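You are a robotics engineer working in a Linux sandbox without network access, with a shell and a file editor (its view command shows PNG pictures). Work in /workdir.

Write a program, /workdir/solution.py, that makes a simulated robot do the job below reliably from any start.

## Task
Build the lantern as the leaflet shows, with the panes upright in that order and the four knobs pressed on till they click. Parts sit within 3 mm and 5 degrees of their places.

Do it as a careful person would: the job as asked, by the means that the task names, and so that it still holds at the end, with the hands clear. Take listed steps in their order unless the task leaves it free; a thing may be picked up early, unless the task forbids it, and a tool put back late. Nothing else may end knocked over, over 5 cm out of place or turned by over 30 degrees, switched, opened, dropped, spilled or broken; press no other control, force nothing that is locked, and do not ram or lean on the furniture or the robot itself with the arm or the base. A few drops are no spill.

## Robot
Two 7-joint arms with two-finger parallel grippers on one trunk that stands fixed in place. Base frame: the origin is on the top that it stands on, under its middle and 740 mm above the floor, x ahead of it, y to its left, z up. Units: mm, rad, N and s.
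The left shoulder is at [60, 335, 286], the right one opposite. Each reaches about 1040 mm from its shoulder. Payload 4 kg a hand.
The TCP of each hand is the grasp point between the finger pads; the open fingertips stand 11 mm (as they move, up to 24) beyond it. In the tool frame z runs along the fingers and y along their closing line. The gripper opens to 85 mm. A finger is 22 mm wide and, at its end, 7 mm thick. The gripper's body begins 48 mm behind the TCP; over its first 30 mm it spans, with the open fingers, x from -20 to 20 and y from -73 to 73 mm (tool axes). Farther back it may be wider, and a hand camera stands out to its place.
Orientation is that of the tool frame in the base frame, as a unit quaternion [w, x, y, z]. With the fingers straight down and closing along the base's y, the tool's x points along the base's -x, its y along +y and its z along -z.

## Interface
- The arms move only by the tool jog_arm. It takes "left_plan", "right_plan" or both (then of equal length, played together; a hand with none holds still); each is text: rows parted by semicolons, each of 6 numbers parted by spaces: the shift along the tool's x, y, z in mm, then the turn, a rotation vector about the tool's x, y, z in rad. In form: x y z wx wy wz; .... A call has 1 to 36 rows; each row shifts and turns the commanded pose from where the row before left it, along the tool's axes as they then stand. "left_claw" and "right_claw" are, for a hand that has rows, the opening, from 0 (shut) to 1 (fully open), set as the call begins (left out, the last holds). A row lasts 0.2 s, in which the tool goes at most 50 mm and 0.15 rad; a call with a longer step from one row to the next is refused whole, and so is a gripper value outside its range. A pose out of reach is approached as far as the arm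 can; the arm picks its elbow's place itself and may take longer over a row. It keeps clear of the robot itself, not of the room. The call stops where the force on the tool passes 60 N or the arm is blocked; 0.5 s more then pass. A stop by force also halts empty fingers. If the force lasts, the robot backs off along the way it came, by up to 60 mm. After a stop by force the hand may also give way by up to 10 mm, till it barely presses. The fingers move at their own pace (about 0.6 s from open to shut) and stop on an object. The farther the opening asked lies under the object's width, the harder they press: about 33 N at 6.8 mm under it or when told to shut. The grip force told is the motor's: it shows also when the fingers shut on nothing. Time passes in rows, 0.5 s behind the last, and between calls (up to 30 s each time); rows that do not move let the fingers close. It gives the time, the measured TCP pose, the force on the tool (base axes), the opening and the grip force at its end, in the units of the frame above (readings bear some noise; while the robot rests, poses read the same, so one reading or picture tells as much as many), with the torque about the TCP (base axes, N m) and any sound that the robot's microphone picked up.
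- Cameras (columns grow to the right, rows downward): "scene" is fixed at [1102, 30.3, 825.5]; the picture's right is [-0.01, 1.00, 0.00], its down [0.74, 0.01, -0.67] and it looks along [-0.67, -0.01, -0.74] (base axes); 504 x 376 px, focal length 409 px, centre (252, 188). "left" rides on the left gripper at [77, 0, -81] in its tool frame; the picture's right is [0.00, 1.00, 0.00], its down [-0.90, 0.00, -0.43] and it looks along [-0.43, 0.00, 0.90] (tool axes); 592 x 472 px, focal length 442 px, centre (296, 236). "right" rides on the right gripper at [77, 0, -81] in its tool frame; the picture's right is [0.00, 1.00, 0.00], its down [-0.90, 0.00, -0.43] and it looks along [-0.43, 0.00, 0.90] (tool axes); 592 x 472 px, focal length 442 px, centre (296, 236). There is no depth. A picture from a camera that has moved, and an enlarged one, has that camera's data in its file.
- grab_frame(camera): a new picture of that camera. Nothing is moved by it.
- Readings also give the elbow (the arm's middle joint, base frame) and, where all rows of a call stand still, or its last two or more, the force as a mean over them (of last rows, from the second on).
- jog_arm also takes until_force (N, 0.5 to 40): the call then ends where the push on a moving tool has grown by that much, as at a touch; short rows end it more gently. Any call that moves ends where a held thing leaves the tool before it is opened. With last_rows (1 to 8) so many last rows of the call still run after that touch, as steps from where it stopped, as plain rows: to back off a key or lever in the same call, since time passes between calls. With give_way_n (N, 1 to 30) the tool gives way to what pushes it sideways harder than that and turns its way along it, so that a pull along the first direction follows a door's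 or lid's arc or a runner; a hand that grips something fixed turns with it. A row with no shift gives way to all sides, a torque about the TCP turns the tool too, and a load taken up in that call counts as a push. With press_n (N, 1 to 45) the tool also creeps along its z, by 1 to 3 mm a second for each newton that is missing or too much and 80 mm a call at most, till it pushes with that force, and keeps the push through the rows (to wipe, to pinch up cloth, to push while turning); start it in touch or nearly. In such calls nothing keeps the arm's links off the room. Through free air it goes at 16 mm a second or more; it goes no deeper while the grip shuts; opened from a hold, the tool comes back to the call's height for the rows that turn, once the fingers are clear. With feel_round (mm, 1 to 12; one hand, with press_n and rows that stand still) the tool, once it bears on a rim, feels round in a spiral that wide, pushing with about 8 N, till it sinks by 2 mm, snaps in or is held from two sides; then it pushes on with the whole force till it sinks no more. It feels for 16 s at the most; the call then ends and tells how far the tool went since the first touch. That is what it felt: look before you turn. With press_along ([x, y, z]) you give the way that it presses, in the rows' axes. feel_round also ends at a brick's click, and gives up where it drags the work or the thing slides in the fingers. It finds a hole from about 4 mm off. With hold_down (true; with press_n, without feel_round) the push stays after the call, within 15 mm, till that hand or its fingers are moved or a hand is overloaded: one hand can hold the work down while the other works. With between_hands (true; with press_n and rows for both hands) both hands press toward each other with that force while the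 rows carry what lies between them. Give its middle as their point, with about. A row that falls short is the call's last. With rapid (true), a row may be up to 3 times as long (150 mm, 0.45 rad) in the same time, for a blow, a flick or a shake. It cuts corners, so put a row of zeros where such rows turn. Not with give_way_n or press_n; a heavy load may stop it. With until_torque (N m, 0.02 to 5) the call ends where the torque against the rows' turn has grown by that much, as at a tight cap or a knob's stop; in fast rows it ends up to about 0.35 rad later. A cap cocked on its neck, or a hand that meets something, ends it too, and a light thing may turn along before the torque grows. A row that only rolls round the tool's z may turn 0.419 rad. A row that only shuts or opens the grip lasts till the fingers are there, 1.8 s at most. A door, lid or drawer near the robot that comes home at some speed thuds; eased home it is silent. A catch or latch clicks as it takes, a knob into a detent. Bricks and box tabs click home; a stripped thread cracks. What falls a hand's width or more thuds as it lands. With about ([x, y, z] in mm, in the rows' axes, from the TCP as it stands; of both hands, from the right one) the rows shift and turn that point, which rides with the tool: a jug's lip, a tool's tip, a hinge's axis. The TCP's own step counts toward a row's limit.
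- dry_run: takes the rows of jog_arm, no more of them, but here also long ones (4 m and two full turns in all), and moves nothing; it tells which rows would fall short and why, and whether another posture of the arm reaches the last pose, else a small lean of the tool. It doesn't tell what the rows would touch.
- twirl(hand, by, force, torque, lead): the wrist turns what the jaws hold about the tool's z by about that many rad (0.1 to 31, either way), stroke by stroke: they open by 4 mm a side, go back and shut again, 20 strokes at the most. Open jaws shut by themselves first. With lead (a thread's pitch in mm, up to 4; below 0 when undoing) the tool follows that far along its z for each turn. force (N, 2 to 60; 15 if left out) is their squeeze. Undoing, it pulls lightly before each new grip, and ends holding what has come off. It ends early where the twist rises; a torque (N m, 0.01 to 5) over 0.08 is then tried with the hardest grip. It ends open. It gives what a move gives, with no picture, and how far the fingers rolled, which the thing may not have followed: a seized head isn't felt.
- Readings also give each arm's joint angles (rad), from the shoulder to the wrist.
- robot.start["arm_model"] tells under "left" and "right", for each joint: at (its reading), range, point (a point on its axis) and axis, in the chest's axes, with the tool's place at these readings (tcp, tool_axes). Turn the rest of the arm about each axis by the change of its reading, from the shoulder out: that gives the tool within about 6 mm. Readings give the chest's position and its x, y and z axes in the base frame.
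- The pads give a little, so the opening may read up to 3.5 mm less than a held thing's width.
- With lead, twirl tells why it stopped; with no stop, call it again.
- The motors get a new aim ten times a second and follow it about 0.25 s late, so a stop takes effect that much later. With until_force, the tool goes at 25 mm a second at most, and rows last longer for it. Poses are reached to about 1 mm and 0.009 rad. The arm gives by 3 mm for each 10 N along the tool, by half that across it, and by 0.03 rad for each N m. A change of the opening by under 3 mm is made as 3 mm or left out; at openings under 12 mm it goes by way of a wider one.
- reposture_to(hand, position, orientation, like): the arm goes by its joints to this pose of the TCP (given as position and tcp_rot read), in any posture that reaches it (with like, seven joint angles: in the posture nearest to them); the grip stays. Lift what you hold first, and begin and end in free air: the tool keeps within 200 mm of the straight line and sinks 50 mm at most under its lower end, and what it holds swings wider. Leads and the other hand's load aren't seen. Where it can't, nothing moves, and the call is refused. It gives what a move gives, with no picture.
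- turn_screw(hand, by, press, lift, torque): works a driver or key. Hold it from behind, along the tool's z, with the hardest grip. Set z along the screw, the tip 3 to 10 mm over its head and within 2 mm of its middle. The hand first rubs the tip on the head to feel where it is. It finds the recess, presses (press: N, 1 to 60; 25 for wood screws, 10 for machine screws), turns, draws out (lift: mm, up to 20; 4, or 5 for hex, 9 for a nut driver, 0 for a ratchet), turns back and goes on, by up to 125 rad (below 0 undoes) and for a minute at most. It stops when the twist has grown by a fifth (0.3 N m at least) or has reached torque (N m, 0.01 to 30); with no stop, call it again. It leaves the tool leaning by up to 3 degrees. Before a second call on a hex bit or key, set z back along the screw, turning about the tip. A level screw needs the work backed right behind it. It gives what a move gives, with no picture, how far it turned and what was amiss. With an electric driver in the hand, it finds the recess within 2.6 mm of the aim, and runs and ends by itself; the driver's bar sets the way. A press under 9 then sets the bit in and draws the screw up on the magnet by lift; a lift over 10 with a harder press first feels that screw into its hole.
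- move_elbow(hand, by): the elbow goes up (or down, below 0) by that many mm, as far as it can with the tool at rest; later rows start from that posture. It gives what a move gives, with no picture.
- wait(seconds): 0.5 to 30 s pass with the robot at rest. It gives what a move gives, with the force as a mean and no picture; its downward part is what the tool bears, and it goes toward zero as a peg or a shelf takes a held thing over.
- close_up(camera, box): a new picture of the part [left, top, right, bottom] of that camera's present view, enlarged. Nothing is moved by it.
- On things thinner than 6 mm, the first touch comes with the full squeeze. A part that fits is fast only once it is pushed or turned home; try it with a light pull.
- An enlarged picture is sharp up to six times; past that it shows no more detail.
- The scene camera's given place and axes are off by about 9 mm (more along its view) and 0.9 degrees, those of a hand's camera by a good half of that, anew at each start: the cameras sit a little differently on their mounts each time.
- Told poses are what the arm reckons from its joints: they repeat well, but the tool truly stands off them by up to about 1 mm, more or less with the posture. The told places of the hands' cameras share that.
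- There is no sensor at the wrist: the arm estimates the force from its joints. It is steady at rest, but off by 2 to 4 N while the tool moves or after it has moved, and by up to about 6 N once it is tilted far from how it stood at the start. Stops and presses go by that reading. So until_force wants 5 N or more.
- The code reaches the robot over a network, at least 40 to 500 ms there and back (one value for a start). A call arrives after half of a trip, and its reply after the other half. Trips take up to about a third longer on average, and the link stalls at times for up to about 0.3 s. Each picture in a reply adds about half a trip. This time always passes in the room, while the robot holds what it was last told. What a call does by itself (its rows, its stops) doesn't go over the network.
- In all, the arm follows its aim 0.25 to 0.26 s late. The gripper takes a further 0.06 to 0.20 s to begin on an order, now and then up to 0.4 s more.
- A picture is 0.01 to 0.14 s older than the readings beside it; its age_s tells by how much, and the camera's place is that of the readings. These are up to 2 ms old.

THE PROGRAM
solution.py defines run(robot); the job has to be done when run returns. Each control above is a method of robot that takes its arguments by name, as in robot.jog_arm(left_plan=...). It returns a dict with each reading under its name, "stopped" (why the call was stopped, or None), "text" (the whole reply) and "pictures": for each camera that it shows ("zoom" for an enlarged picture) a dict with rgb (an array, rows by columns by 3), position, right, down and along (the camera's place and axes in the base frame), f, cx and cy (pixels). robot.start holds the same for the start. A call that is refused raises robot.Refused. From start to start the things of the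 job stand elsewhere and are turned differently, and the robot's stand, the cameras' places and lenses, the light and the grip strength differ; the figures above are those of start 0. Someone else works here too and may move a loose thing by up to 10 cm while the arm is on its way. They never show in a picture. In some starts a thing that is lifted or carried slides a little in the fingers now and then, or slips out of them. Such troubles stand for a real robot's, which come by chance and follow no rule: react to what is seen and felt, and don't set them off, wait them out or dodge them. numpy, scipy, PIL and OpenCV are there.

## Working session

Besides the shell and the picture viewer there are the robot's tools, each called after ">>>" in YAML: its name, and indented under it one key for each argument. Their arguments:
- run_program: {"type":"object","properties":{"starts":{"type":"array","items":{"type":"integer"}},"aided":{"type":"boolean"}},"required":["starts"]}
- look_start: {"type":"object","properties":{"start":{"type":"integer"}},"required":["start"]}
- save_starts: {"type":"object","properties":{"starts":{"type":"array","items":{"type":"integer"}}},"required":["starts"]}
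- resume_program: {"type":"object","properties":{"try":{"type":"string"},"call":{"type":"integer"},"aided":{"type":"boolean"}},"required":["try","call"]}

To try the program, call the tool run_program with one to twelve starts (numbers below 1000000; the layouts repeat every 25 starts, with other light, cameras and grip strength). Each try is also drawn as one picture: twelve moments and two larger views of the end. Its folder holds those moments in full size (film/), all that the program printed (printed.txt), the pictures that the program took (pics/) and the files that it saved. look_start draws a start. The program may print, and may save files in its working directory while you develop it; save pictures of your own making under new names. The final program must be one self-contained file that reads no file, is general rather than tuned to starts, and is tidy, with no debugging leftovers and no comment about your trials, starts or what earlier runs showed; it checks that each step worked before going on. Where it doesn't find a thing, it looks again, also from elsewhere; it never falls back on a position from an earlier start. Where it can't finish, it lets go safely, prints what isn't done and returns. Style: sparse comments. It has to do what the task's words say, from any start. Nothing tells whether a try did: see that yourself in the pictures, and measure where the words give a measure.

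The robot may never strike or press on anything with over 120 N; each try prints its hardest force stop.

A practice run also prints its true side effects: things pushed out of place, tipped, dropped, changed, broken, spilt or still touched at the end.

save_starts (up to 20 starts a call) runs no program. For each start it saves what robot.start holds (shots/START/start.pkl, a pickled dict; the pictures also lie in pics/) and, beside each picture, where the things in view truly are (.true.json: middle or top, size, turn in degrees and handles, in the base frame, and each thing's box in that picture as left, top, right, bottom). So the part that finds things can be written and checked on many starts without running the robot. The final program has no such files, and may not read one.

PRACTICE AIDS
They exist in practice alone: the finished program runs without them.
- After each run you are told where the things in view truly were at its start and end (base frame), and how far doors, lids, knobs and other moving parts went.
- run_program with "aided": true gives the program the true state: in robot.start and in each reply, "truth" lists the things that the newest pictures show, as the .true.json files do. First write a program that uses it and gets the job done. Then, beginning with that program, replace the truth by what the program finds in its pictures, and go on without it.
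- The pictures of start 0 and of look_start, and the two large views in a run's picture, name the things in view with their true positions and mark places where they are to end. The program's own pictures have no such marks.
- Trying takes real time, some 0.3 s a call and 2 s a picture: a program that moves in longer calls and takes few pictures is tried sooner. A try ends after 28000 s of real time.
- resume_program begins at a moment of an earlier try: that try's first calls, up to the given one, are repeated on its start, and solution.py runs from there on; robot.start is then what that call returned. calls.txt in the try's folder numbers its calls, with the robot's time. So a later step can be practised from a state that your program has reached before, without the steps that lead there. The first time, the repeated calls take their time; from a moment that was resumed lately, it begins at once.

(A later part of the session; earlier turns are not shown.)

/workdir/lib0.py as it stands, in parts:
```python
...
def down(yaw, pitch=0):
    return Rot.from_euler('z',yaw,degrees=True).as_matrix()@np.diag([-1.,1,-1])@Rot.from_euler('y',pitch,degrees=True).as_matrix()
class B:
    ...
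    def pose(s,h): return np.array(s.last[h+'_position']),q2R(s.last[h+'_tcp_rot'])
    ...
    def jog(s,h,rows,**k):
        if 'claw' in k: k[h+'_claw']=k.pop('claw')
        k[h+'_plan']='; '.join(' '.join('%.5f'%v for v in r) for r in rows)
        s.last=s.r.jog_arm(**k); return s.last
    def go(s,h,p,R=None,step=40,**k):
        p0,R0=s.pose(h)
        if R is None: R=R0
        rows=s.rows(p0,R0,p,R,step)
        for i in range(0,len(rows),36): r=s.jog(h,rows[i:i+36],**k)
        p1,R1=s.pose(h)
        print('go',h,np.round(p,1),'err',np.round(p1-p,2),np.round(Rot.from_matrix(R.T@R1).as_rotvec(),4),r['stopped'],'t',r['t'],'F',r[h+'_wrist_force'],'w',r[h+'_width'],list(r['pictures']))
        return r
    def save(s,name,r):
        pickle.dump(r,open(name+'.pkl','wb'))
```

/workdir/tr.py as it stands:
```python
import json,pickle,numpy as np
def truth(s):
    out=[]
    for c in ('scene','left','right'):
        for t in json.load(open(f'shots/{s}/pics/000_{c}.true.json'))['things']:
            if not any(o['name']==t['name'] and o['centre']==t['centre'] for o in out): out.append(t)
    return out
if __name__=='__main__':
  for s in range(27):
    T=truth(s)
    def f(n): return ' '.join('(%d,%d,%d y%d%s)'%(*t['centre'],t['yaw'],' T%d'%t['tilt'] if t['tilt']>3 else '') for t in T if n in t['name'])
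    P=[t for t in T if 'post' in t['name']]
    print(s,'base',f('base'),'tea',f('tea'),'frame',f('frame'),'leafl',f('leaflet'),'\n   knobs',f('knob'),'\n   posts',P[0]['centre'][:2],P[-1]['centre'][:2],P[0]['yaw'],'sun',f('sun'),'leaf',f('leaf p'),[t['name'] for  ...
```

>>> run_program:
  starts: [0]
  aided: true

```text
start 0: the program ran to its end; ended at 25 s after 28 calls; force stops 0; side effects: none; picture: runs/003_start0/film.png
truly, at the start (base frame, mm): lantern base middle [420.0, 23.0, 10.0], turned 78.0 degrees; battery tealight middle [311.0, -202.0, 34.0], turned 131.0 degrees; lantern post middle [146.0, -186.0, 69.0], turned 45.0 degrees; lantern post middle [183.0, -149.0, 69.0], turned 45.0 degrees; lantern post middle [220.0, -112.0, 69.0], turned 45.0 degrees; lantern post middle [257.0, -76.0, 69.0], turned 45.0 degrees; blossom pane middle [537.0, 165.0, 59.0], turned 37.0 degrees; sun pane middle [607.0, 72.0, 59.0], turned 37.0 degrees; leaf pane middle [502.0, 211.0, 59.0], turned 37.0 degrees; snowflake pane middle [572.0, 119.0, 59.0], turned 37.0 degrees; lantern frame middle [730.0, 216.0, 14.0], turned 124.0 degrees; lantern knob middle [321.0, -307.0, 11.0], turned -20.0 degrees; lantern knob middle [237.0, -189.0, 27.0], turned -164.0 degrees; lantern knob middle [280.0, -349.0, 9.0], turned 47.0 degrees; lantern leaflet middle [248.0, 177.0, 133.0], turned 45.0 degrees; lantern pane board middle [614.0, 188.0, 13.0], turned 37.0 degrees
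truly, at the end (base frame, mm): lantern base middle [420.0, 23.0, 10.0], turned 78.0 degrees; battery tealight middle [311.0, -202.0, 34.0], turned 131.0 degrees; lantern post middle [146.0, -186.0, 69.0], turned 45.0 degrees; lantern post middle [183.0, -149.0, 69.0], turned 45.0 degrees; lantern post middle [220.0, -112.0, 69.0], turned 45.0 degrees; lantern post middle [257.0, -76.0, 69.0], turned 45.0 degrees; blossom pane middle [537.0, 165.0, 59.0], turned 37.0 degrees; sun pane middle [607.0, 72.0, 59.0], turned 37.0 degrees; leaf pane middle [502.0, 211.0, 59.0], turned 37.0 degrees; snowflake pane middle [572.0, 119.0, 59.0], turned 37.0 degrees; lantern frame middle [730.0, 216.0, 14.0], turned 124.0 degrees; lantern knob middle [321.0, -307.0, 11.0], turned -20.0 degrees; lantern knob middle [237.0, -189.0, 27.0], turned -164.0 degrees; lantern knob middle [280.0, -349.0, 9.0], turned 47.0 degrees; lantern post board middle [255.0, -184.0, 8.0], turned 45.0 degrees; lantern pane board middle [614.0, 188.0, 13.0], turned 37.0 degrees
lt': 0, 'foot_top_z': [0.0, 25.0]}]
go left [430 330 380] err [0.1 0.6 0.4] [0.002 0.    0.   ] None t 1.7 F [-0.8, -1.0, -0.2] w 85.3 []
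t: 1.7
left_position: [430.1, 330.6, 380.4]
left_tcp_rot: [0.0, 0.0, 1.0, -0.001]
left_wrist_force: [-0.8, -1.0, -0.2]
left_moment: [0.23, -0.18, 0.03]
left_width: 85.3
left_finger_force: 0.1
left_joint angles: [-0.48, 0.173, -0.578, 1.463, 0.093, 1.532, 3.046]
left_elbow: [117.8, 367.0, 701.2]
right_position: [492.6, -229.7, 298.9]
right_tcp_rot: [-0.001, 0.002, 1.0, 0.001]
right_wrist_force: [-0.1, -0.1, 0.0]
right_moment: [0.02, -0.01, 0.0]
right_width: 85.3
right_finger_force: 0.0
right_joint angles: [-0.428, 0.546, -1.086, 1.449, 0.48, 1.433, 2.477]
right_elbow: [250.9, -426.0, 648.0]
left joints allow a turn about the tool's z of: [0.0, -6.109]
chest position: [0.0, -0.1, 285.8]
chest axes: [[1.0, 0.0001, 0.0], [-0.0001, 1.0, 0.0], [0.0, 0.0, 1.0]]
1.98 times; it has an f, cx and cy of its own
dict_keys(['stopped', 'text', '1.98 times; it has an f, cx and cy of its own', 'truth', 'pictures'])
go right [410.6  14.4 300. ] err [ 2.17 -7.17 -0.9 ] [0.0096 0.0052 0.0537] None t 5.2 F [-1.1, -1.9, -0.3] w 85.3 []
go right [431.8  -6.8 260. ] err [-20.35  13.95  39.  ] [0.2741 0.1713 0.6069] None t 6.0 F [-1.1, -2.0, -1.4] w 85.3 []
taken
go right [420  23 200] err [-0.9  0.  -0.2] [-0.0025  0.0031 -0.0069] None t 8.0 F [-1.0, -1.5, 0.0] w 85.3 []
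go right [420  23 110] err [ 0.2  0.3 -0.3] [-0.0028  0.0003  0.0016] None t 9.1 F [1.0, -2.1, -0.2] w 85.3 []
go right [420  23 220] err [-0.6 -0.2  0.5] [ 0.0022 -0.0059  0.0003] None t 10.7 F [0.4, -1.1, -1.3] w 85.3 []
go right [ 260 -130  190] err [ 0.5 -0.7 -0.3] [ 0.0099  0.0014 -0.    ] None t 12.6 F [-1.1, -1.2, 1.3] w 85.3 []
go right [ 300 -250  180] err [0.2 0.4 0.3] [0.004 0.006 0.004] None t 15.7 F [0.8, 0.2, 0.1] w 85.3 []
go right [ 300 -202   90] err [-1.4 -0.4 -0.9] [-0.002  0.006  0.   ] None t 17.0 F [0.5, 0.3, -0.3] w 85.3 []
go right [ 300 -328   70] err [1.1 0.6 0.4] [-0.006 -0.002 -0.002] None t 18.7 F [-1.0, 0.6, -2.0] w 85.3 []
go left [540 150 300] err [ 0.2  0.9 -1.3] [-0.002  0.002  0.   ] None t 20.8 F [-0.7, -0.2, 0.8] w 85.3 []
go left [540 150 190] err [-0.1 -0.5  0.8] [-0.002  0.     0.   ] None t 22.0 F [1.3, -1.3, 1.5] w 85.3 []
go left [730 216 190] err [-0.4 -0.3 -1. ] [0.0052 0.0037 0.0005] None t 23.9 F [1.1, -1.1, -0.7] w 85.3 []
go left [730 216 120] err [0.8 0.7 1.4] [-0.0007 -0.0044  0.0005] None t 24.9 F [-0.2, -0.3, -0.2] w 85.3 []
```

```bash
cd /workdir; ls runs/003_start0 runs/003_start0/pics; cat runs/003_start0/calls.txt | cut -c1-200 | head -12; head -c 1500 runs/003_start0/printed.txt; cat > mont.py <<'E'
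import sys,cv2,numpy as np
def mont(files,out,cols=3,w=592,h=472):
    ims=[]
    for f in files:
        im=cv2.imread(f) if isinstance(f,str) else f
        k=min(w/im.shape[1],h/im.shape[0]); im=cv2.resize(im,None,fx=k,fy=k,interpolation=cv2.INTER_AREA if k<1 else cv2.INTER_CUBIC)[:h,:w]
        c=np.zeros((h,w,3),np.uint8); c[:im.shape[0],:im.shape[1]]=im
        if isinstance(f,str): cv2.putText(c,f.split('/')[-1][:-4],(3,14),0,.5,(0,0,255),1)
        ims.append(c)
    cols=min(cols,len(ims))
    while len(ims)%cols: ims.append(np.zeros((h,w,3),np.uint8))
    cv2.imwrite(out,np.vstack([np.hstack(ims[i:i+cols]) for i in range(0,len(ims),cols)]))
if __name__=='__main__':
    w=int(sys.argv[3]); mont(sys.argv[4:],sys.argv[1],int(sys.argv[2]),w,int(w*.8))
E
python3 mont.py v/a.png 3 592 $(ls runs/003_start0/pics/*.png | sed -n 4,9p);  python3 mont.py v/b.png 3 592 $(ls runs/003_start0/pics/*.png | sed -n 10,18p)
```

```text
runs/003_start0:
base.pkl
basez.pkl
calls.txt
film
film.png
frame.pkl
knob.pkl
knobz.pkl
leaf.pkl
leaf0.pkl
leaf1.pkl
leaf2.pkl
leaf3.pkl
panes.pkl
pics
posts.pkl
printed.txt
solution.py
tea.pkl

runs/003_start0/pics:
000_left.json
000_left.png
000_right.json
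000_right.png
000_scene.json
000_scene.png
002_zoom.json
002_zoom.png
006_right.json
006_right.png
007_zoom.json
007_zoom.png
008_zoom.json
008_zoom.png
009_zoom.json
009_zoom.png
010_zoom.json
010_zoom.png
013_right.json
013_right.png
014_zoom.json
014_zoom.png
018_right.json
018_right.png
022_right.json
022_right.png
024_right.json
024_right.png
025_zoom.json
025_zoom.png
029_left.json
029_left.png
032_left.json
032_left.png
1 1.7 s jog_arm
2 1.8 s close_up
3 5.2 s jog_arm
4 6.0 s jog_arm
5 6.1 s grab_frame
6 6.2 s close_up
7 6.3 s close_up
8 6.4 s close_up
9 6.5 s close_up
10 8.0 s jog_arm
11 9.1 s jog_arm
12 9.2 s grab_frame
[{'name': 'lantern base', 'centre': [420.0, 23.0, 10.0], 'size': [112.0, 112.0, 20.0], 'yaw': 78.0, 'tilt': 0, 'foot_top_z': [0.0, 20.0]}, {'name': 'battery tealight', 'centre': [311.0, -202.0, 34.0], 'size': [37.0, 37.0, 35.0], 'yaw': 131.0, 'tilt': 0, 'foot_top_z': [16.0, 51.0]}, {'name': 'lantern post', 'centre': [146.0, -186.0, 69.0], 'size': [16.0, 16.0, 130.0], 'yaw': 45.0, 'tilt': 0, 'foot_top_z': [4.0, 134.0]}, {'name': 'lantern post', 'centre': [183.0, -149.0, 69.0], 'size': [16.0, 16.0, 130.0], 'yaw': 45.0, 'tilt': 0, 'foot_top_z': [4.0, 134.0]}, {'name': 'lantern post', 'centre': [220.0, -112.0, 69.0], 'size': [16.0, 16.0, 130.0], 'yaw': 45.0, 'tilt': 0, 'foot_top_z': [4.0, 134.0]}, {'name': 'lantern post', 'centre': [257.0, -76.0, 69.0], 'size': [16.0, 16.0, 130.0], 'yaw': 45.0, 'tilt': 0, 'foot_top_z': [4.0, 134.0]}, {'name': 'blossom pane', 'centre': [537.0, 165.0, 59.0], 'size': [75.0, 3.0, 99.0], 'yaw': 37.0, 'tilt': 2, 'foot_top_z': [9.0, 108.0]}, {'name': 'sun pane', 'centre': [607.0, 72.0, 59.0], 'size': [75.0, 3.0, 99.0], 'yaw': 37.0, 'tilt': 2, 'foot_top_z': [9.0, 108.0]}, {'name': 'leaf pane', 'centre': [502.0, 211.0, 59.0],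 'size': [75.0, 3.0, 99.0], 'yaw': 37.0, 'tilt': 2, 'foot_top_z': [9.0, 108.0]}, {'name': 'snowflake pane', 'centre': [572.0, 119.0, 59.0], 'size': [75.0, 3.0, 99.0], 'yaw': 37.0, 'tilt': 2, 'foot_top_z': [9.0, 108.0]}, {'name': 'lantern frame', 'centre': [730.0, 216.0, 14.0], 'size': [112.0, 112.0, 10.0], 'yaw': 124.0, 'tilt': 0, 'fo
```

View /workdir/v/a.png

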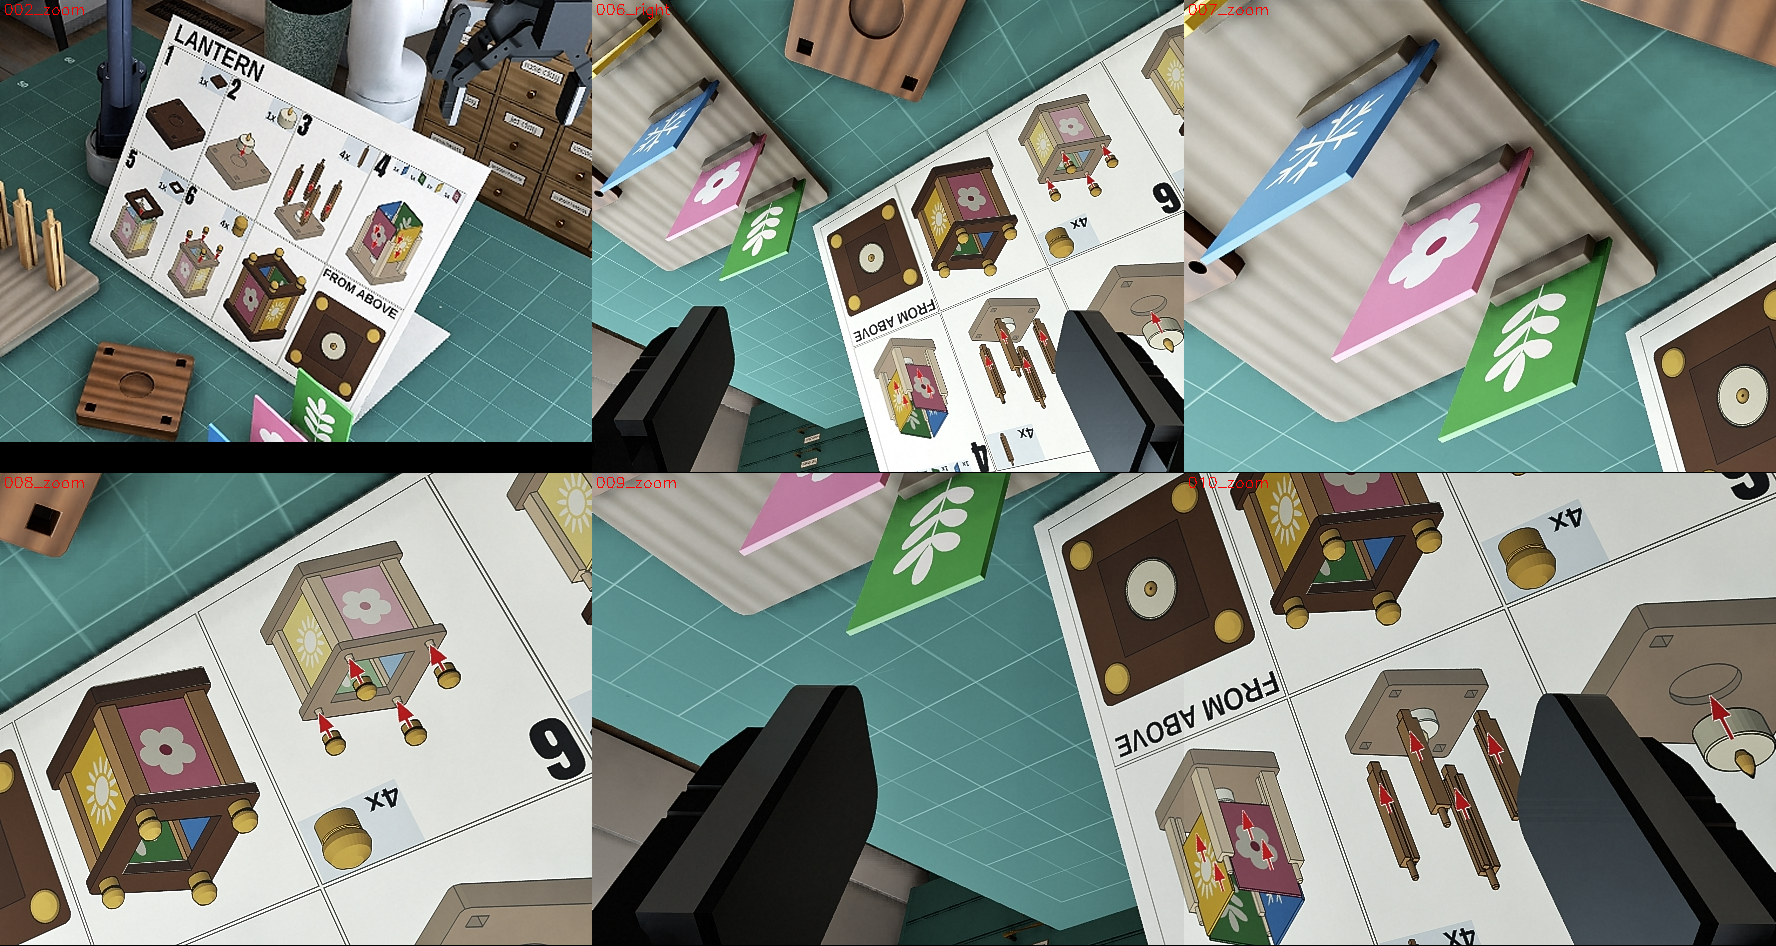

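View /workdir/v/b.png

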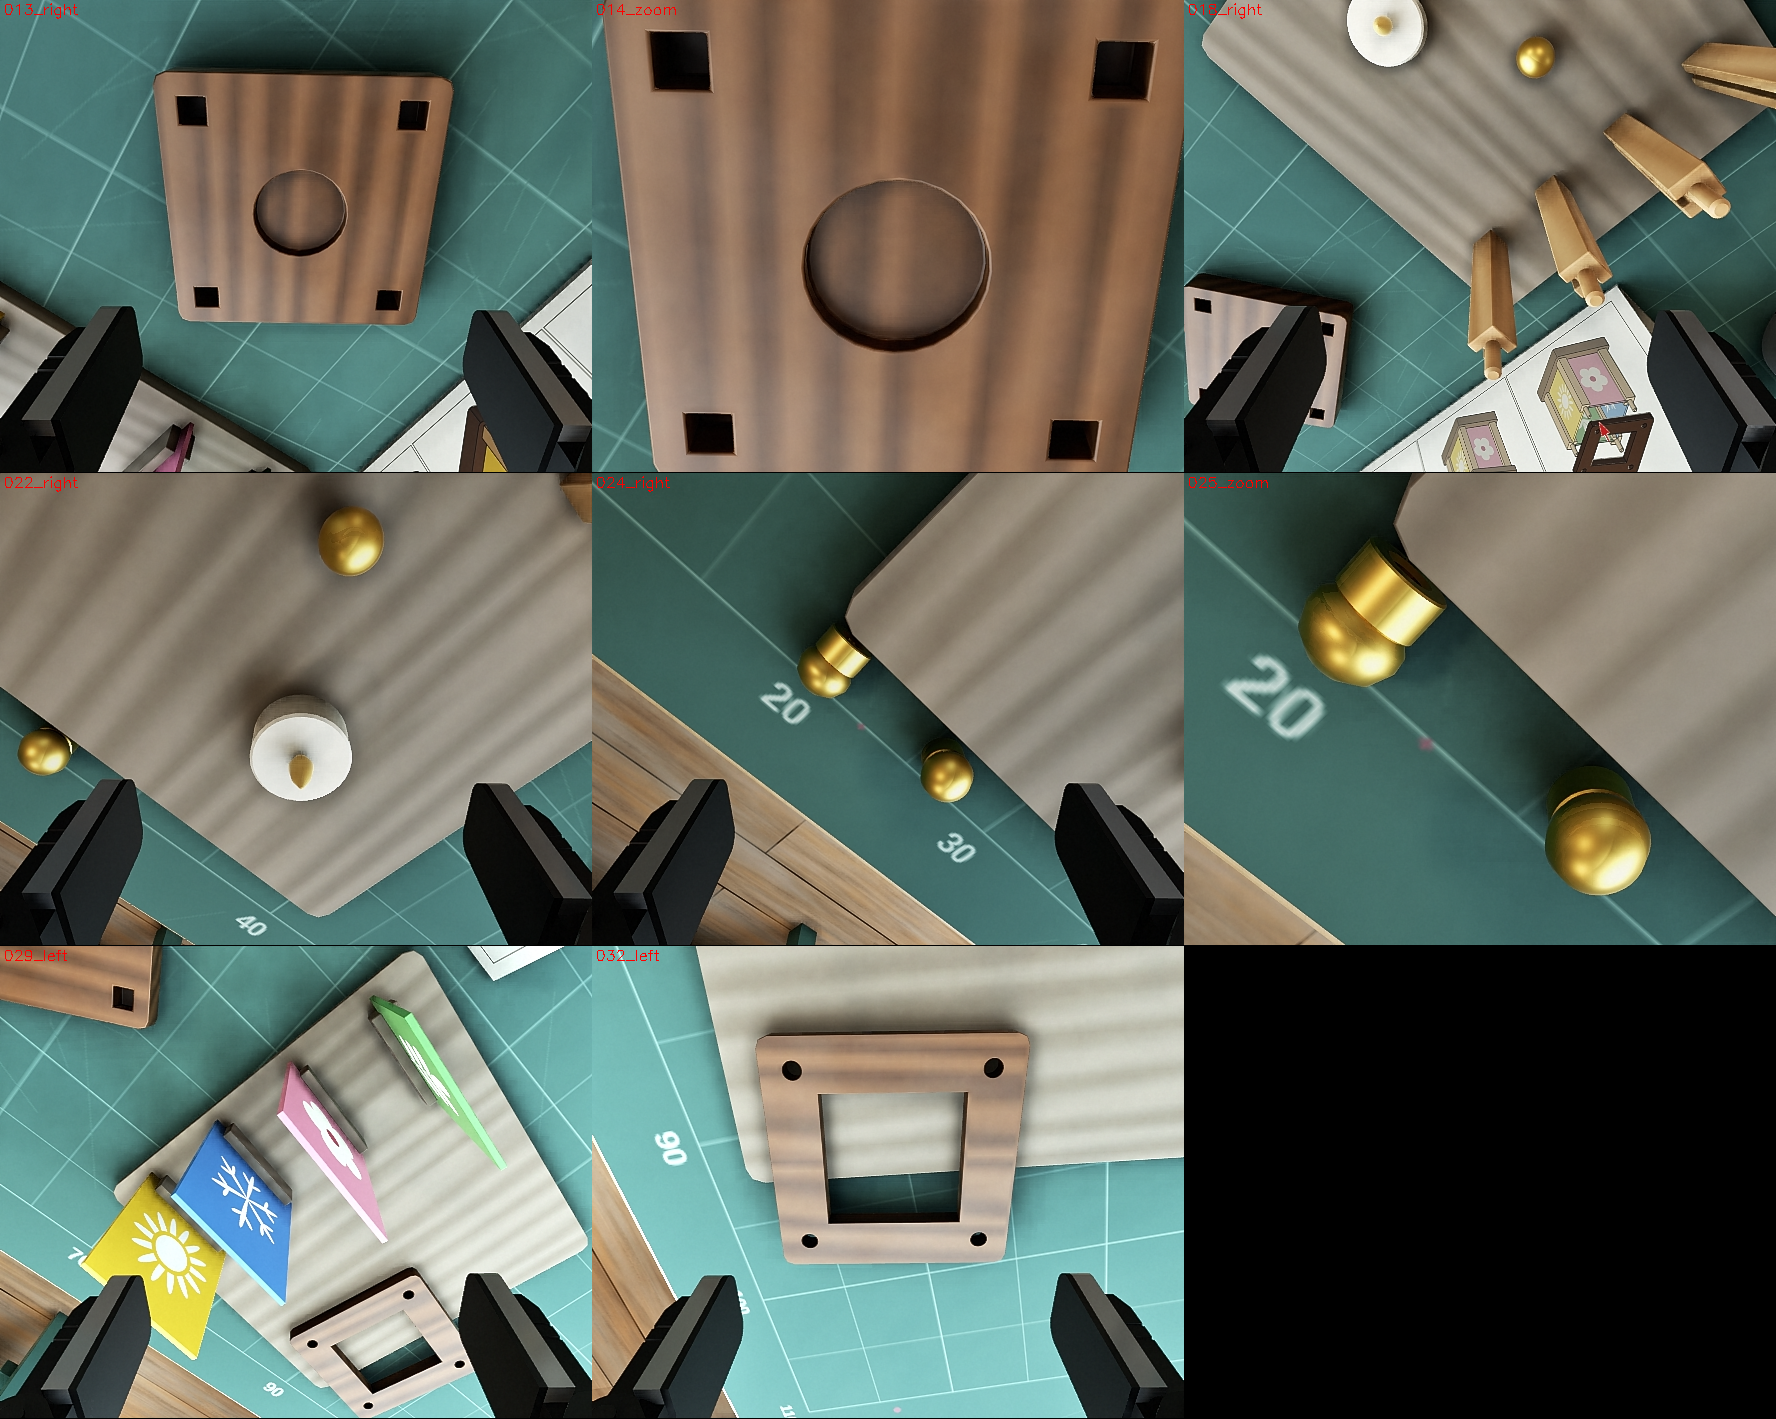

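```bash
cd /workdir
cat lib0.py > solution.py; cat >> solution.py <<'E'
def run(robot):
    b=B(robot)
    b.go('left',[400,400,400],down(40))
    h='right'
    b.go(h,[420,23,230],down(0))
    print(robot.dry_run(right_plan='0 0 0 0 0 -2.5; 600 0 0 0 0 0'))
    print(robot.dry_run(right_plan='0 0 50 0 0 0.5'))
    print(robot.dry_run(right_plan='300 -300 0 0 0 0; 0 0 200 0 0 0'))
    V=[]
    for p,yaw,pit in [([420,23,110],60,0),([420,23,110],-30,0),([420,23,110],-120,0),([420,23,110],-210,0),([420,23,200],-210,0),([420,23,60],-120,0),([440,0,180],-120,0),([400,50,180],-120,0),([420,23,100],-120,-20),([420,23,100],-120,15)]:
        p0,R0=b.pose(h)
        b.go(h,p,down(yaw,pit))
        r=robot.grab_frame(camera=h); V.append((dict(b.last),r))
    print(r.keys(), b.last.keys())
    z=robot.close_up(camera=h,box=[200,100,400,260]); V.append((dict(b.last),z))
    z=robot.close_up(camera=h,box=[200,100,260,400]); V.append((dict(b.last),z))
    b.save('V',V)
    b.go(h,[420,23,160],down(-120))
    print('small steps')
    for d in [0,0,.3,.3,.3,.3,-.3,-.3,-.3,-.3,1,1,-1,-1,0,0,3,-3]:
        p0,R0=b.pose(h); r=b.jog(h,[[d,0,0,0,0,0]]); p1,R1=b.pose(h)
        print(d,np.round(R0.T@(p1-p0),2),np.round(Rot.from_matrix(R0.T@R1).as_rotvec(),4),r['t'],r[h+'_wrist_force'])
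    for d in [10,10,-10,-10]:
        p0,R0=b.pose(h); r=b.jog(h,[[0,0,d/4,0,0,0]]*4); p1,R1=b.pose(h)
        print('z',d,np.round(R0.T@(p1-p0),2),np.round(Rot.from_matrix(R0.T@R1).as_rotvec(),4),r['t'],r[h+'_wrist_force'])
    r=robot.wait(seconds=1); print(r[h+'_position'],p1)
    W=[]
    b.go(h,[420,23,200],down(-120))
    for yaw in (-135,-45,45):
        b.go(h,[257,-76,175],down(yaw)); W.append((dict(b.last),robot.grab_frame(camera=h)));  W.append((dict(b.last),robot.close_up(camera=h,box=[196,170,396,330])))
    b.go(h,[257,-76,175],down(-45),claw=.45)
    b.go(h,[257,-76,104],down(-45))
    b.go(h,[257,-76,104],down(-45))
    r=b.jog(h,[[0]*6],claw=0); print(r['text'])
    b.go(h,[257,-76,150],down(-45),step=10)
    b.go(h,[330,-60,200],down(-45))
    W.append((dict(b.last),robot.grab_frame(camera=h)));  W.append((dict(b.last),robot.close_up(camera=h,box=[196,170,396,330])))
    c=robot.start['pictures']['scene']
    for z in (110,200):
        d=np.array([330,-60,z])-c['position']; u=c['cx']+c['f']*d@c['right']/(d@c['along']); v=c['cy']+c['f']*d@c['down']/(d@c['along'])
        W.append((dict(b.last),robot.close_up(camera='scene',box=[int(u-30),int(v-24),int(u+30),int(v+24)])))
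    b.save('W',W)
E
```

```text
(no output)
```

>>> run_program:
  starts: [0]
  aided: true

```text
start 0: the program ran to its end; ended at 71 s after 71 calls; force stops 0; side effects: lantern post3 is still touched; picture: runs/004_start0/film.png
truly, at the start (base frame, mm): lantern base middle [420.0, 23.0, 10.0], turned 78.0 degrees; battery tealight middle [311.0, -202.0, 34.0], turned 131.0 degrees; lantern post middle [146.0, -186.0, 69.0], turned 45.0 degrees; lantern post middle [183.0, -149.0, 69.0], turned 45.0 degrees; lantern post middle [220.0, -112.0, 69.0], turned 45.0 degrees; lantern post middle [257.0, -76.0, 69.0], turned 45.0 degrees; blossom pane middle [537.0, 165.0, 59.0], turned 37.0 degrees; sun pane middle [607.0, 72.0, 59.0], turned 37.0 degrees; leaf pane middle [502.0, 211.0, 59.0], turned 37.0 degrees; snowflake pane middle [572.0, 119.0, 59.0], turned 37.0 degrees; lantern frame middle [730.0, 216.0, 14.0], turned 124.0 degrees; lantern knob middle [321.0, -307.0, 11.0], turned -20.0 degrees; lantern knob middle [237.0, -189.0, 27.0], turned -164.0 degrees; lantern knob middle [280.0, -349.0, 9.0], turned 47.0 degrees; lantern leaflet middle [248.0, 177.0, 133.0], turned 45.0 degrees; lantern pane board middle [614.0, 188.0, 13.0], turned 37.0 degrees
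truly, at the end (base frame, mm): lantern base middle [357.0, 5.0, 10.0], turned 72.0 degrees; battery tealight middle [311.0, -202.0, 34.0], turned 131.0 degrees; lantern post middle [146.0, -186.0, 69.0], turned 45.0 degrees; lantern post middle [183.0, -149.0, 69.0], turned 45.0 degrees; lantern post middle [220.0, -113.0, 69.0], turned 45.0 degrees; lantern post middle [330.0, -59.0, 165.0], turned 45.0 degrees; blossom pane middle [537.0, 165.0, 59.0], turned 37.0 degrees; sun pane middle [607.0, 72.0, 59.0], turned 37.0 degrees; leaf pane middle [502.0, 211.0, 59.0], turned 37.0 degrees; snowflake pane middle [572.0, 119.0, 59.0], turned 37.0 degrees; lantern frame middle [730.0, 216.0, 14.0], turned 124.0 degrees; lantern knob middle [321.0, -307.0, 11.0], turned -20.0 degrees; lantern knob middle [237.0, -189.0, 27.0], turned -164.0 degrees; lantern knob middle [280.0, -349.0, 9.0], turned 47.0 degrees; lantern knob middle [108.0, -176.0, 27.0], turned 155.0 degrees; lantern post board middle [254.0, -184.0, 8.0], turned 45.0 degrees
2 [0.6, 0.2, -2.0]
-1 [-0.64  0.48  0.3 ] [0. 0. 0.] 40.0 [-0.6, 0.1, -0.7]
-1 [-1.85 -0.21 -0.11] [0. 0. 0.] 40.8 [-1.2, -0.1, -0.1]
0 [ 0.17 -0.1  -0.1 ] [0. 0. 0.] 41.6 [-1.2, -0.1, -0.1]
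0 [-0.  -0.   0.1] [0. 0. 0.] 42.4 [-1.2, 0.0, 0.0]
3 [ 3.45 -0.02 -0.29] [0. 0. 0.] 43.2 [-0.9, 0.2, -0.9]
-3 [-4.08 -0.08  0.58] [0. 0. 0.] 43.9 [-0.9, -0.8, 0.2]
z 10 [0.78 0.17 9.9 ] [0. 0. 0.] 45.3 [0.7, -0.5, -0.3]
z 10 [ 0.1  -0.01  9.7 ] [0. 0. 0.] 46.7 [-0.4, -0.1, -0.8]
z -10 [ -0.35   0.16 -10.7 ] [-0.001   0.0017  0.    ] 48.1 [-0.9, -0.6, -2.1]
z -10 [ 0.47  0.17 -9.6 ] [-0.0007 -0.0027 -0.0027] 49.5 [0.4, -0.1, -0.6]
[419.9, 23.2, 160.5] [420.   23.4 161. ]
go right [420  23 200] err [-0.2 -0.3 -0.7] [ 0.0037 -0.0025  0.0072] None t 52.5 F [-0.3, 0.2, 0.0] w 85.3 []
go right [257 -76 175] err [0.  0.2 0.4] [ 0.0052 -0.0022 -0.0031] None t 54.9 F [-0.4, -0.3, 1.2] w 85.3 []
go right [257 -76 175] err [ 0.2 -0.3  0.8] [ 0.0014 -0.0071  0.0031] None t 58.9 F [-0.8, -1.2, -0.9] w 85.3 []
go right [257 -76 175] err [ 0.3  0.1 -1. ] [-0.0026  0.0011 -0.0031] None t 62.1 F [1.3, -0.3, 0.6] w 85.3 []
go right [257 -76 175] err [ 0.4 -0.1  0.7] [-0.0063  0.0004 -0.0014] None t 65.3 F [-0.1, -0.9, -0.5] w 38.8 []
go right [257 -76 104] err [-0.7 -0.5  0. ] [ 0.0018 -0.0008  0.0023] None t 66.2 F [-1.0, 0.9, -0.5] w 38.8 []
go right [257 -76 104] err [0.3 0.4 0.2] [0.     0.     0.0023] None t 67.0 F [-1.0, -0.3, -1.1] w 38.8 []
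t: 68.0
left_position: [399.9, 399.9, 400.3]
left_tcp_rot: [-0.001, -0.341, 0.94, 0.0]
left_wrist_force: [-1.3, -1.3, 1.0]
left_mean force: [-1.28, -1.29, 1.01]
left_moment: [0.21, -0.21, -0.02]
left_width: 85.3
left_finger_force: 0.0
left_joint angles: [-0.543, 0.096, -0.379, 1.466, 0.037, 1.588, 2.611]
left_elbow: [90.2, 354.9, 704.9]
right_position: [257.2, -75.6, 104.1]
right_tcp_rot: [0.0, 0.384, 0.924, 0.0]
right_wrist_force: [-1.0, -0.5, -1.0]
right_mean force: [-1.01, -0.4, -1.04]
right_moment: [0.11, -0.19, 0.1]
right_width: 16.0
right_finger_force: 32.4
right_joint angles: [0.52, 0.424, -0.501, 2.187, 0.353, 0.607, 1.079]
right_elbow: [210.9, -251.0, 670.9]
right joints allow a turn about the tool's z of: [5.76, -2.967]
chest position: [0.0, -0.1, 285.8]
chest axes: [[1.0, 0.0, 0.0], [0.0, 1.0, 0.0], [0.0, 0.0, 1.0]]
go right [257 -76 150] err [-0.3 -0.1  0.3] [0.0008 0.0018 0.0023] None t 69.6 F [1.6, -0.2, -0.3] w 16.0 []
go right [330 -60 200] err [0.8 0.  0.3] [-0.0018  0.0008  0.0005] None t 70.9 F [0.3, -1.8, -0.8] w 16.0 []
```

```bash
cd /workdir; head -28 runs/004_start0/printed.txt | cut -c1-900;  python3 mont.py v/a.png 4 480 $(ls runs/004_start0/pics/*.png | tail -12); python3 -c "
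import pickle
V=pickle.load(open('runs/004_start0/V.pkl','rb'))
for l,r in V:
    p=list(r['pictures'].values())[0]
    print(l['t'],l['right_position'],p['position'],p['rgb'].shape,p['f'],p['cx'],p['cy'],[t['centre'] for t in r['truth'] if 'base' in t['name']])
"
```

```text
go left [400 400 400] err [-0.6  1.   0.5] [0.0024 0.0051 0.0002] None t 2.0 F [-0.5, -0.9, 0.1] w 85.3 []
go right [420  23 230] err [-0.1 -1.   0.4] [0.    0.    0.004] None t 4.7 F [-1.8, -1.3, -0.3] w 85.3 []
{'stopped': None, 'text': 'right hand would fall short: row 1, 2 (row 1: joint 6, 7 at its end (1 is at the shoulder); short by 1.0 mm and 0.873 rad; no clear posture reaches the last pose from here)', 'right hand would fall short': 'row 1, 2 (row 1: joint 6, 7 at its end (1 is at the shoulder); short by 1.0 mm and 0.873 rad; no clear posture reaches the last pose from here)', 'truth': [{'name': 'lantern base', 'centre': [420.0, 23.0, 10.0], 'size': [112.0, 112.0, 20.0], 'yaw': 78.0, 'tilt': 0, 'foot_top_z': [0.0, 20.0]}, {'name': 'battery tealight', 'centre': [311.0, -202.0, 34.0], 'size': [37.0, 37.0, 35.0], 'yaw': 131.0, 'tilt': 0, 'foot_top_z': [16.0, 51.0]}, {'name': 'lantern post', 'centre': [146.0, -186.0, 69.0], 'size': [16.0, 16.0, 130.0], 'yaw': 45.0, 'tilt': 0, 'foot_top_z': [4.0, 134.0]}, {'name': 'lantern post', 'centre': [183.0, -149.0, 69.0], 'size': [16.0, 16.0, 130.0], '
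{'stopped': None, 'text': 'every row is in reach', 'every row is in reach': '', 'truth': [{'name': 'lantern base', 'centre': [420.0, 23.0, 10.0], 'size': [112.0, 112.0, 20.0], 'yaw': 78.0, 'tilt': 0, 'foot_top_z': [0.0, 20.0]}, {'name': 'battery tealight', 'centre': [311.0, -202.0, 34.0], 'size': [37.0, 37.0, 35.0], 'yaw': 131.0, 'tilt': 0, 'foot_top_z': [16.0, 51.0]}, {'name': 'lantern post', 'centre': [146.0, -186.0, 69.0], 'size': [16.0, 16.0, 130.0], 'yaw': 45.0, 'tilt': 0, 'foot_top_z': [4.0, 134.0]}, {'name': 'lantern post', 'centre': [183.0, -149.0, 69.0], 'size': [16.0, 16.0, 130.0], 'yaw': 45.0, 'tilt': 0, 'foot_top_z': [4.0, 134.0]}, {'name': 'lantern post', 'centre': [220.0, -112.0, 69.0], 'size': [16.0, 16.0, 130.0], 'yaw': 45.0, 'tilt': 0, 'foot_top_z': [4.0, 134.0]}, {'name': 'lantern post', 'centre': [257.0, -76.0, 69.0], 'size': [16.0, 16.0, 130.0], 'yaw': 45.0, 'tilt': 0
{'stopped': None, 'text': "right hand would fall short: row 1, 2 (row 1: the arm would meet the robot's body; short by 30.0 mm and 0.0 rad; no clear posture reaches the last pose from here)", 'right hand would fall short': "row 1, 2 (row 1: the arm would meet the robot's body; short by 30.0 mm and 0.0 rad; no clear posture reaches the last pose from here)", 'truth': [{'name': 'lantern base', 'centre': [420.0, 23.0, 10.0], 'size': [112.0, 112.0, 20.0], 'yaw': 78.0, 'tilt': 0, 'foot_top_z': [0.0, 20.0]}, {'name': 'battery tealight', 'centre': [311.0, -202.0, 34.0], 'size': [37.0, 37.0, 35.0], 'yaw': 131.0, 'tilt': 0, 'foot_top_z': [16.0, 51.0]}, {'name': 'lantern post', 'centre': [146.0, -186.0, 69.0], 'size': [16.0, 16.0, 130.0], 'yaw': 45.0, 'tilt': 0, 'foot_top_z': [4.0, 134.0]}, {'name': 'lantern post', 'centre': [183.0, -149.0, 69.0], 'size': [16.0, 16.0, 130.0], 'yaw': 45.0, 'tilt':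 
go right [420  23 110] err [ 0.7  0.4 -0.8] [ 0.0017  0.001  -0.0045] None t 7.1 F [-1.8, -1.9, 1.2] w 85.3 []
go right [420  23 110] err [-0.4  0.1  0.5] [-0.001  -0.0039  0.0047] None t 10.2 F [0.7, -0.3, 1.0] w 85.3 []
go right [420  23 110] err [-0.9 -0.3  0.3] [ 0.0017  0.001  -0.0018] None t 13.3 F [-0.3, -0.3, 0.3] w 85.3 []
go right [420  23 110] err [0.5 0.4 0.5] [-0.0014  0.0025 -0.0036] None t 16.4 F [1.4, 0.2, -1.3] w 85.3 []
go right [420  23 200] err [ 0.8 -0.1 -1.2] [-0.004  -0.0072  0.0028] None t 18.4 F [0.8, -0.1, 1.5] w 85.3 []
go right [420  23  60] err [ 0.9  0.6 -0.4] [-0.0037  0.0025 -0.0018] None t 21.5 F [-0.1, 0.0, -0.7] w 85.3 []
go right [440   0 180] err [-0.4 -1.1  0.2] [ 0.0035  0.002  -0.    ] None t 23.1 F [0.0, -0.4, -0.1] w 85.3 []
go right [400  50 180] err [-0.3  0.8 -0.6] [ 0.0017  0.001  -0.    ] None t 24.2 F [-0.1, 1.8, -1.0] w 85.3 []
go right [420  23 100] err [ 0.8 -0.3  1.3] [-0.0027 -0.0034  0.0031] None t 25.6 F [0.1, 0.2, 0.9] w 85.3 []
go right [420  23 100] err [-0.5 -0.6 -1.1] [ 0.0014  0.0008 -0.0009] None t 27.5 F [-1.0, -0.3, -1.0] w 85.3 []
dict_keys(['stopped', 'text', 'taken', 'truth', 'pictures']) dict_keys(['stopped', 'text', 't', 'left_position', 'left_tcp_rot', 'left_wrist_force', 'left_moment', 'left_width', 'left_finger_force', 'left_joint angles', 'left_elbow', 'right_position', 'right_tcp_rot', 'right_wrist_force', 'right_moment', 'right_width', 'right_finger_force', 'right_joint angles', 'right_elbow', "right joints allow a turn about the tool's z of", 'chest position', 'chest axes', 'truth', 'pictures'])
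go right [420  23 160] err [-0.4 -0.1  0. ] [-0.0037  0.0025 -0.0018] None t 29.0 F [1.0, -1.6, -0.3] w 85.3 []
small steps
0 [ 0.15 -0.55 -0.1 ] [-0.001   0.0017  0.    ] 29.9 [1.5, -1.0, 0.0]
0 [-0.09  0.05  0.1 ] [0. 0. 0.] 30.7 [1.5, -0.9, -0.1]
0.3 [ 0.54 -0.07 -1.  ] [0. 0. 0.] 32.2 [0.5, -0.4, -0.9]
0.3 [-0.09  0.05  0.1 ] [0. 0. 0.] 33.0 [0.4, -0.6, -0.8]
0.3 [ 1.47  0.54 -0.09] [0. 0. 0.] 33.8 [1.0, -1.7, 0.1]
0.3 [-0.14 -0.04 -0.  ] [0. 0. 0.] 34.5 [1.0, -1.6, 0.2]
-0.3 [0. 0. 0.] [0. 0. 0.] 35.3 [0.9, -1.6, 0.0]
-0.3 [0. 0. 0.] [0. 0. 0.] 36.1 [0.9, -1.7, 0.1]
-0.3 [-1.68 -0.31  0.19] [0. 0. 0.] 36.9 [-0.2, -0.3, 0.1]
-0.3 [ 0.22 -0.01 -0.1 ] [0. 0. 0.] 37.7 [-0.2, -0.3, 0.0]
7.1 [420.7, 23.4, 109.2] [383.1 -44.  190.5] (472, 592, 3) 442.3 296.0 236.0 [[420.0, 23.0, 10.0]]
10.2 [419.6, 23.1, 110.5] [353.5  61.4 191.5] (472, 592, 3) 442.3 296.0 236.0 [[420.0, 23.0, 10.0]]
13.3 [419.1, 22.7, 110.3] [458.1  88.8 191.6] (472, 592, 3) 442.3 296.0 236.0 [[420.0, 23.0, 10.0]]
16.4 [420.5, 23.4, 110.5] [487.6 -15.9 191.3] (472, 592, 3) 442.3 296.0 236.0 [[420.0, 23.0, 10.0]]
18.4 [420.8, 22.9, 198.8] [488.4 -16.  279.4] (472, 592, 3) 442.3 296.0 236.0 [[420.0, 23.0, 10.0]]
21.5 [420.9, 23.6, 59.6] [459.6  89.9 140.9] (472, 592, 3) 442.3 296.0 236.0 [[357.0, 5.0, 10.0]]
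23.1 [439.6, -1.1, 180.2] [479.   65.4 261.7] (472, 592, 3) 442.3 296.0 236.0 [[357.0, 5.0, 10.0]]
24.2 [399.7, 50.8, 179.4] [438.6 117.4 260.7] (472, 592, 3) 442.3 296.0 236.0 [[357.0, 5.0, 10.0]]
25.6 [420.8, 22.7, 101.3] [471.3 108.7 150.4] (472, 592, 3) 442.3 296.0 236.0 [[357.0, 5.0, 10.0]]
27.5 [419.5, 22.4, 98.9] [446.9  68.3 197.7] (472, 592, 3) 442.3 296.0 236.0 [[357.0, 5.0, 10.0]]
27.5 [419.5, 22.4, 98.9] [446.9  68.4 197.7] (472, 592, 3) 1304.7 284.2 401.2 [[357.0, 5.0, 10.0]]
27.5 [419.5, 22.4, 98.9] [446.9  68.5 197.7] (472, 592, 3) 695.8 399.8 214.0 [[357.0, 5.0, 10.0]]
```

View /workdir/v/a.png

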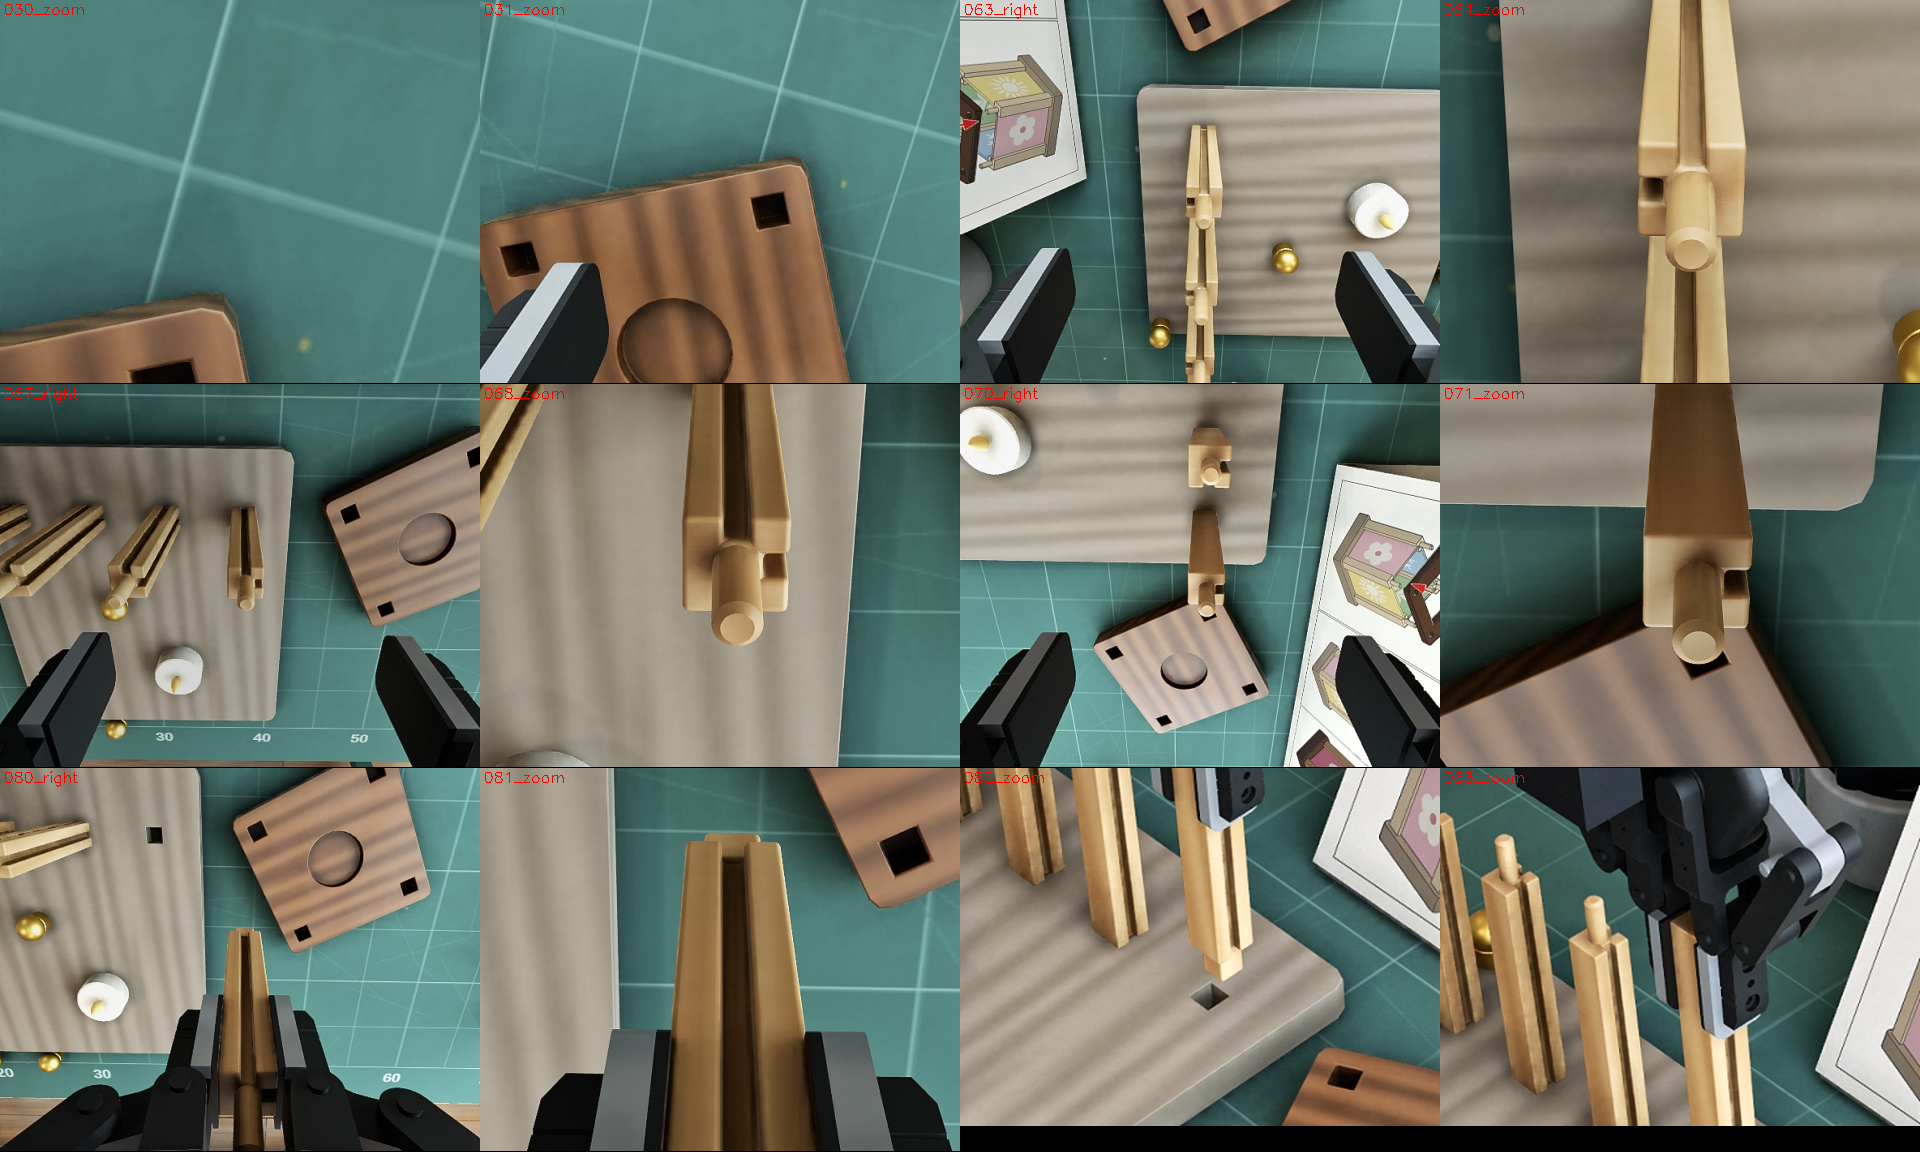

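>>> save_starts:
  starts: [27,28,31,33,34,35,36,37,39,41,42,43,44,45,51,52,53,56,58,59]

```text
shots/27: start.pkl, pics/000_scene.true.json, pics/000_right.true.json, pics/000_left.true.json
shots/28: start.pkl, pics/000_scene.true.json, pics/000_right.true.json, pics/000_left.true.json
shots/31: start.pkl, pics/000_scene.true.json, pics/000_right.true.json, pics/000_left.true.json
shots/33: start.pkl, pics/000_scene.true.json, pics/000_right.true.json, pics/000_left.true.json
shots/34: start.pkl, pics/000_scene.true.json, pics/000_right.true.json, pics/000_left.true.json
shots/35: start.pkl, pics/000_scene.true.json, pics/000_right.true.json, pics/000_left.true.json
shots/36: start.pkl, pics/000_scene.true.json, pics/000_right.true.json, pics/000_left.true.json
shots/37: start.pkl, pics/000_scene.true.json, pics/000_right.true.json, pics/000_left.true.json
shots/39: start.pkl, pics/000_scene.true.json, pics/000_right.true.json, pics/000_left.true.json
shots/41: start.pkl, pics/000_scene.true.json, pics/000_right.true.json, pics/000_left.true.json
shots/42: start.pkl, pics/000_scene.true.json, pics/000_right.true.json, pics/000_left.true.json
shots/43: start.pkl, pics/000_scene.true.json, pics/000_right.true.json, pics/000_left.true.json
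shots/44: start.pkl, pics/000_scene.true.json, pics/000_right.true.json, pics/000_left.true.json
shots/45: start.pkl, pics/000_scene.true.json, pics/000_right.true.json, pics/000_left.true.json
shots/51: start.pkl, pics/000_scene.true.json, pics/000_right.true.json, pics/000_left.true.json
shots/52: start.pkl, pics/000_scene.true.json, pics/000_right.true.json, pics/000_left.true.json
shots/53: start.pkl, pics/000_scene.true.json, pics/000_right.true.json, pics/000_left.true.json
shots/56: start.pkl, pics/000_scene.true.json, pics/000_right.true.json, pics/000_left.true.json
shots/58: start.pkl, pics/000_scene.true.json, pics/000_right.true.json, pics/000_left.true.json
shots/59: start.pkl, pics/000_scene.true.json, pics/000_right.true.json, pics/000_left.true.json
```

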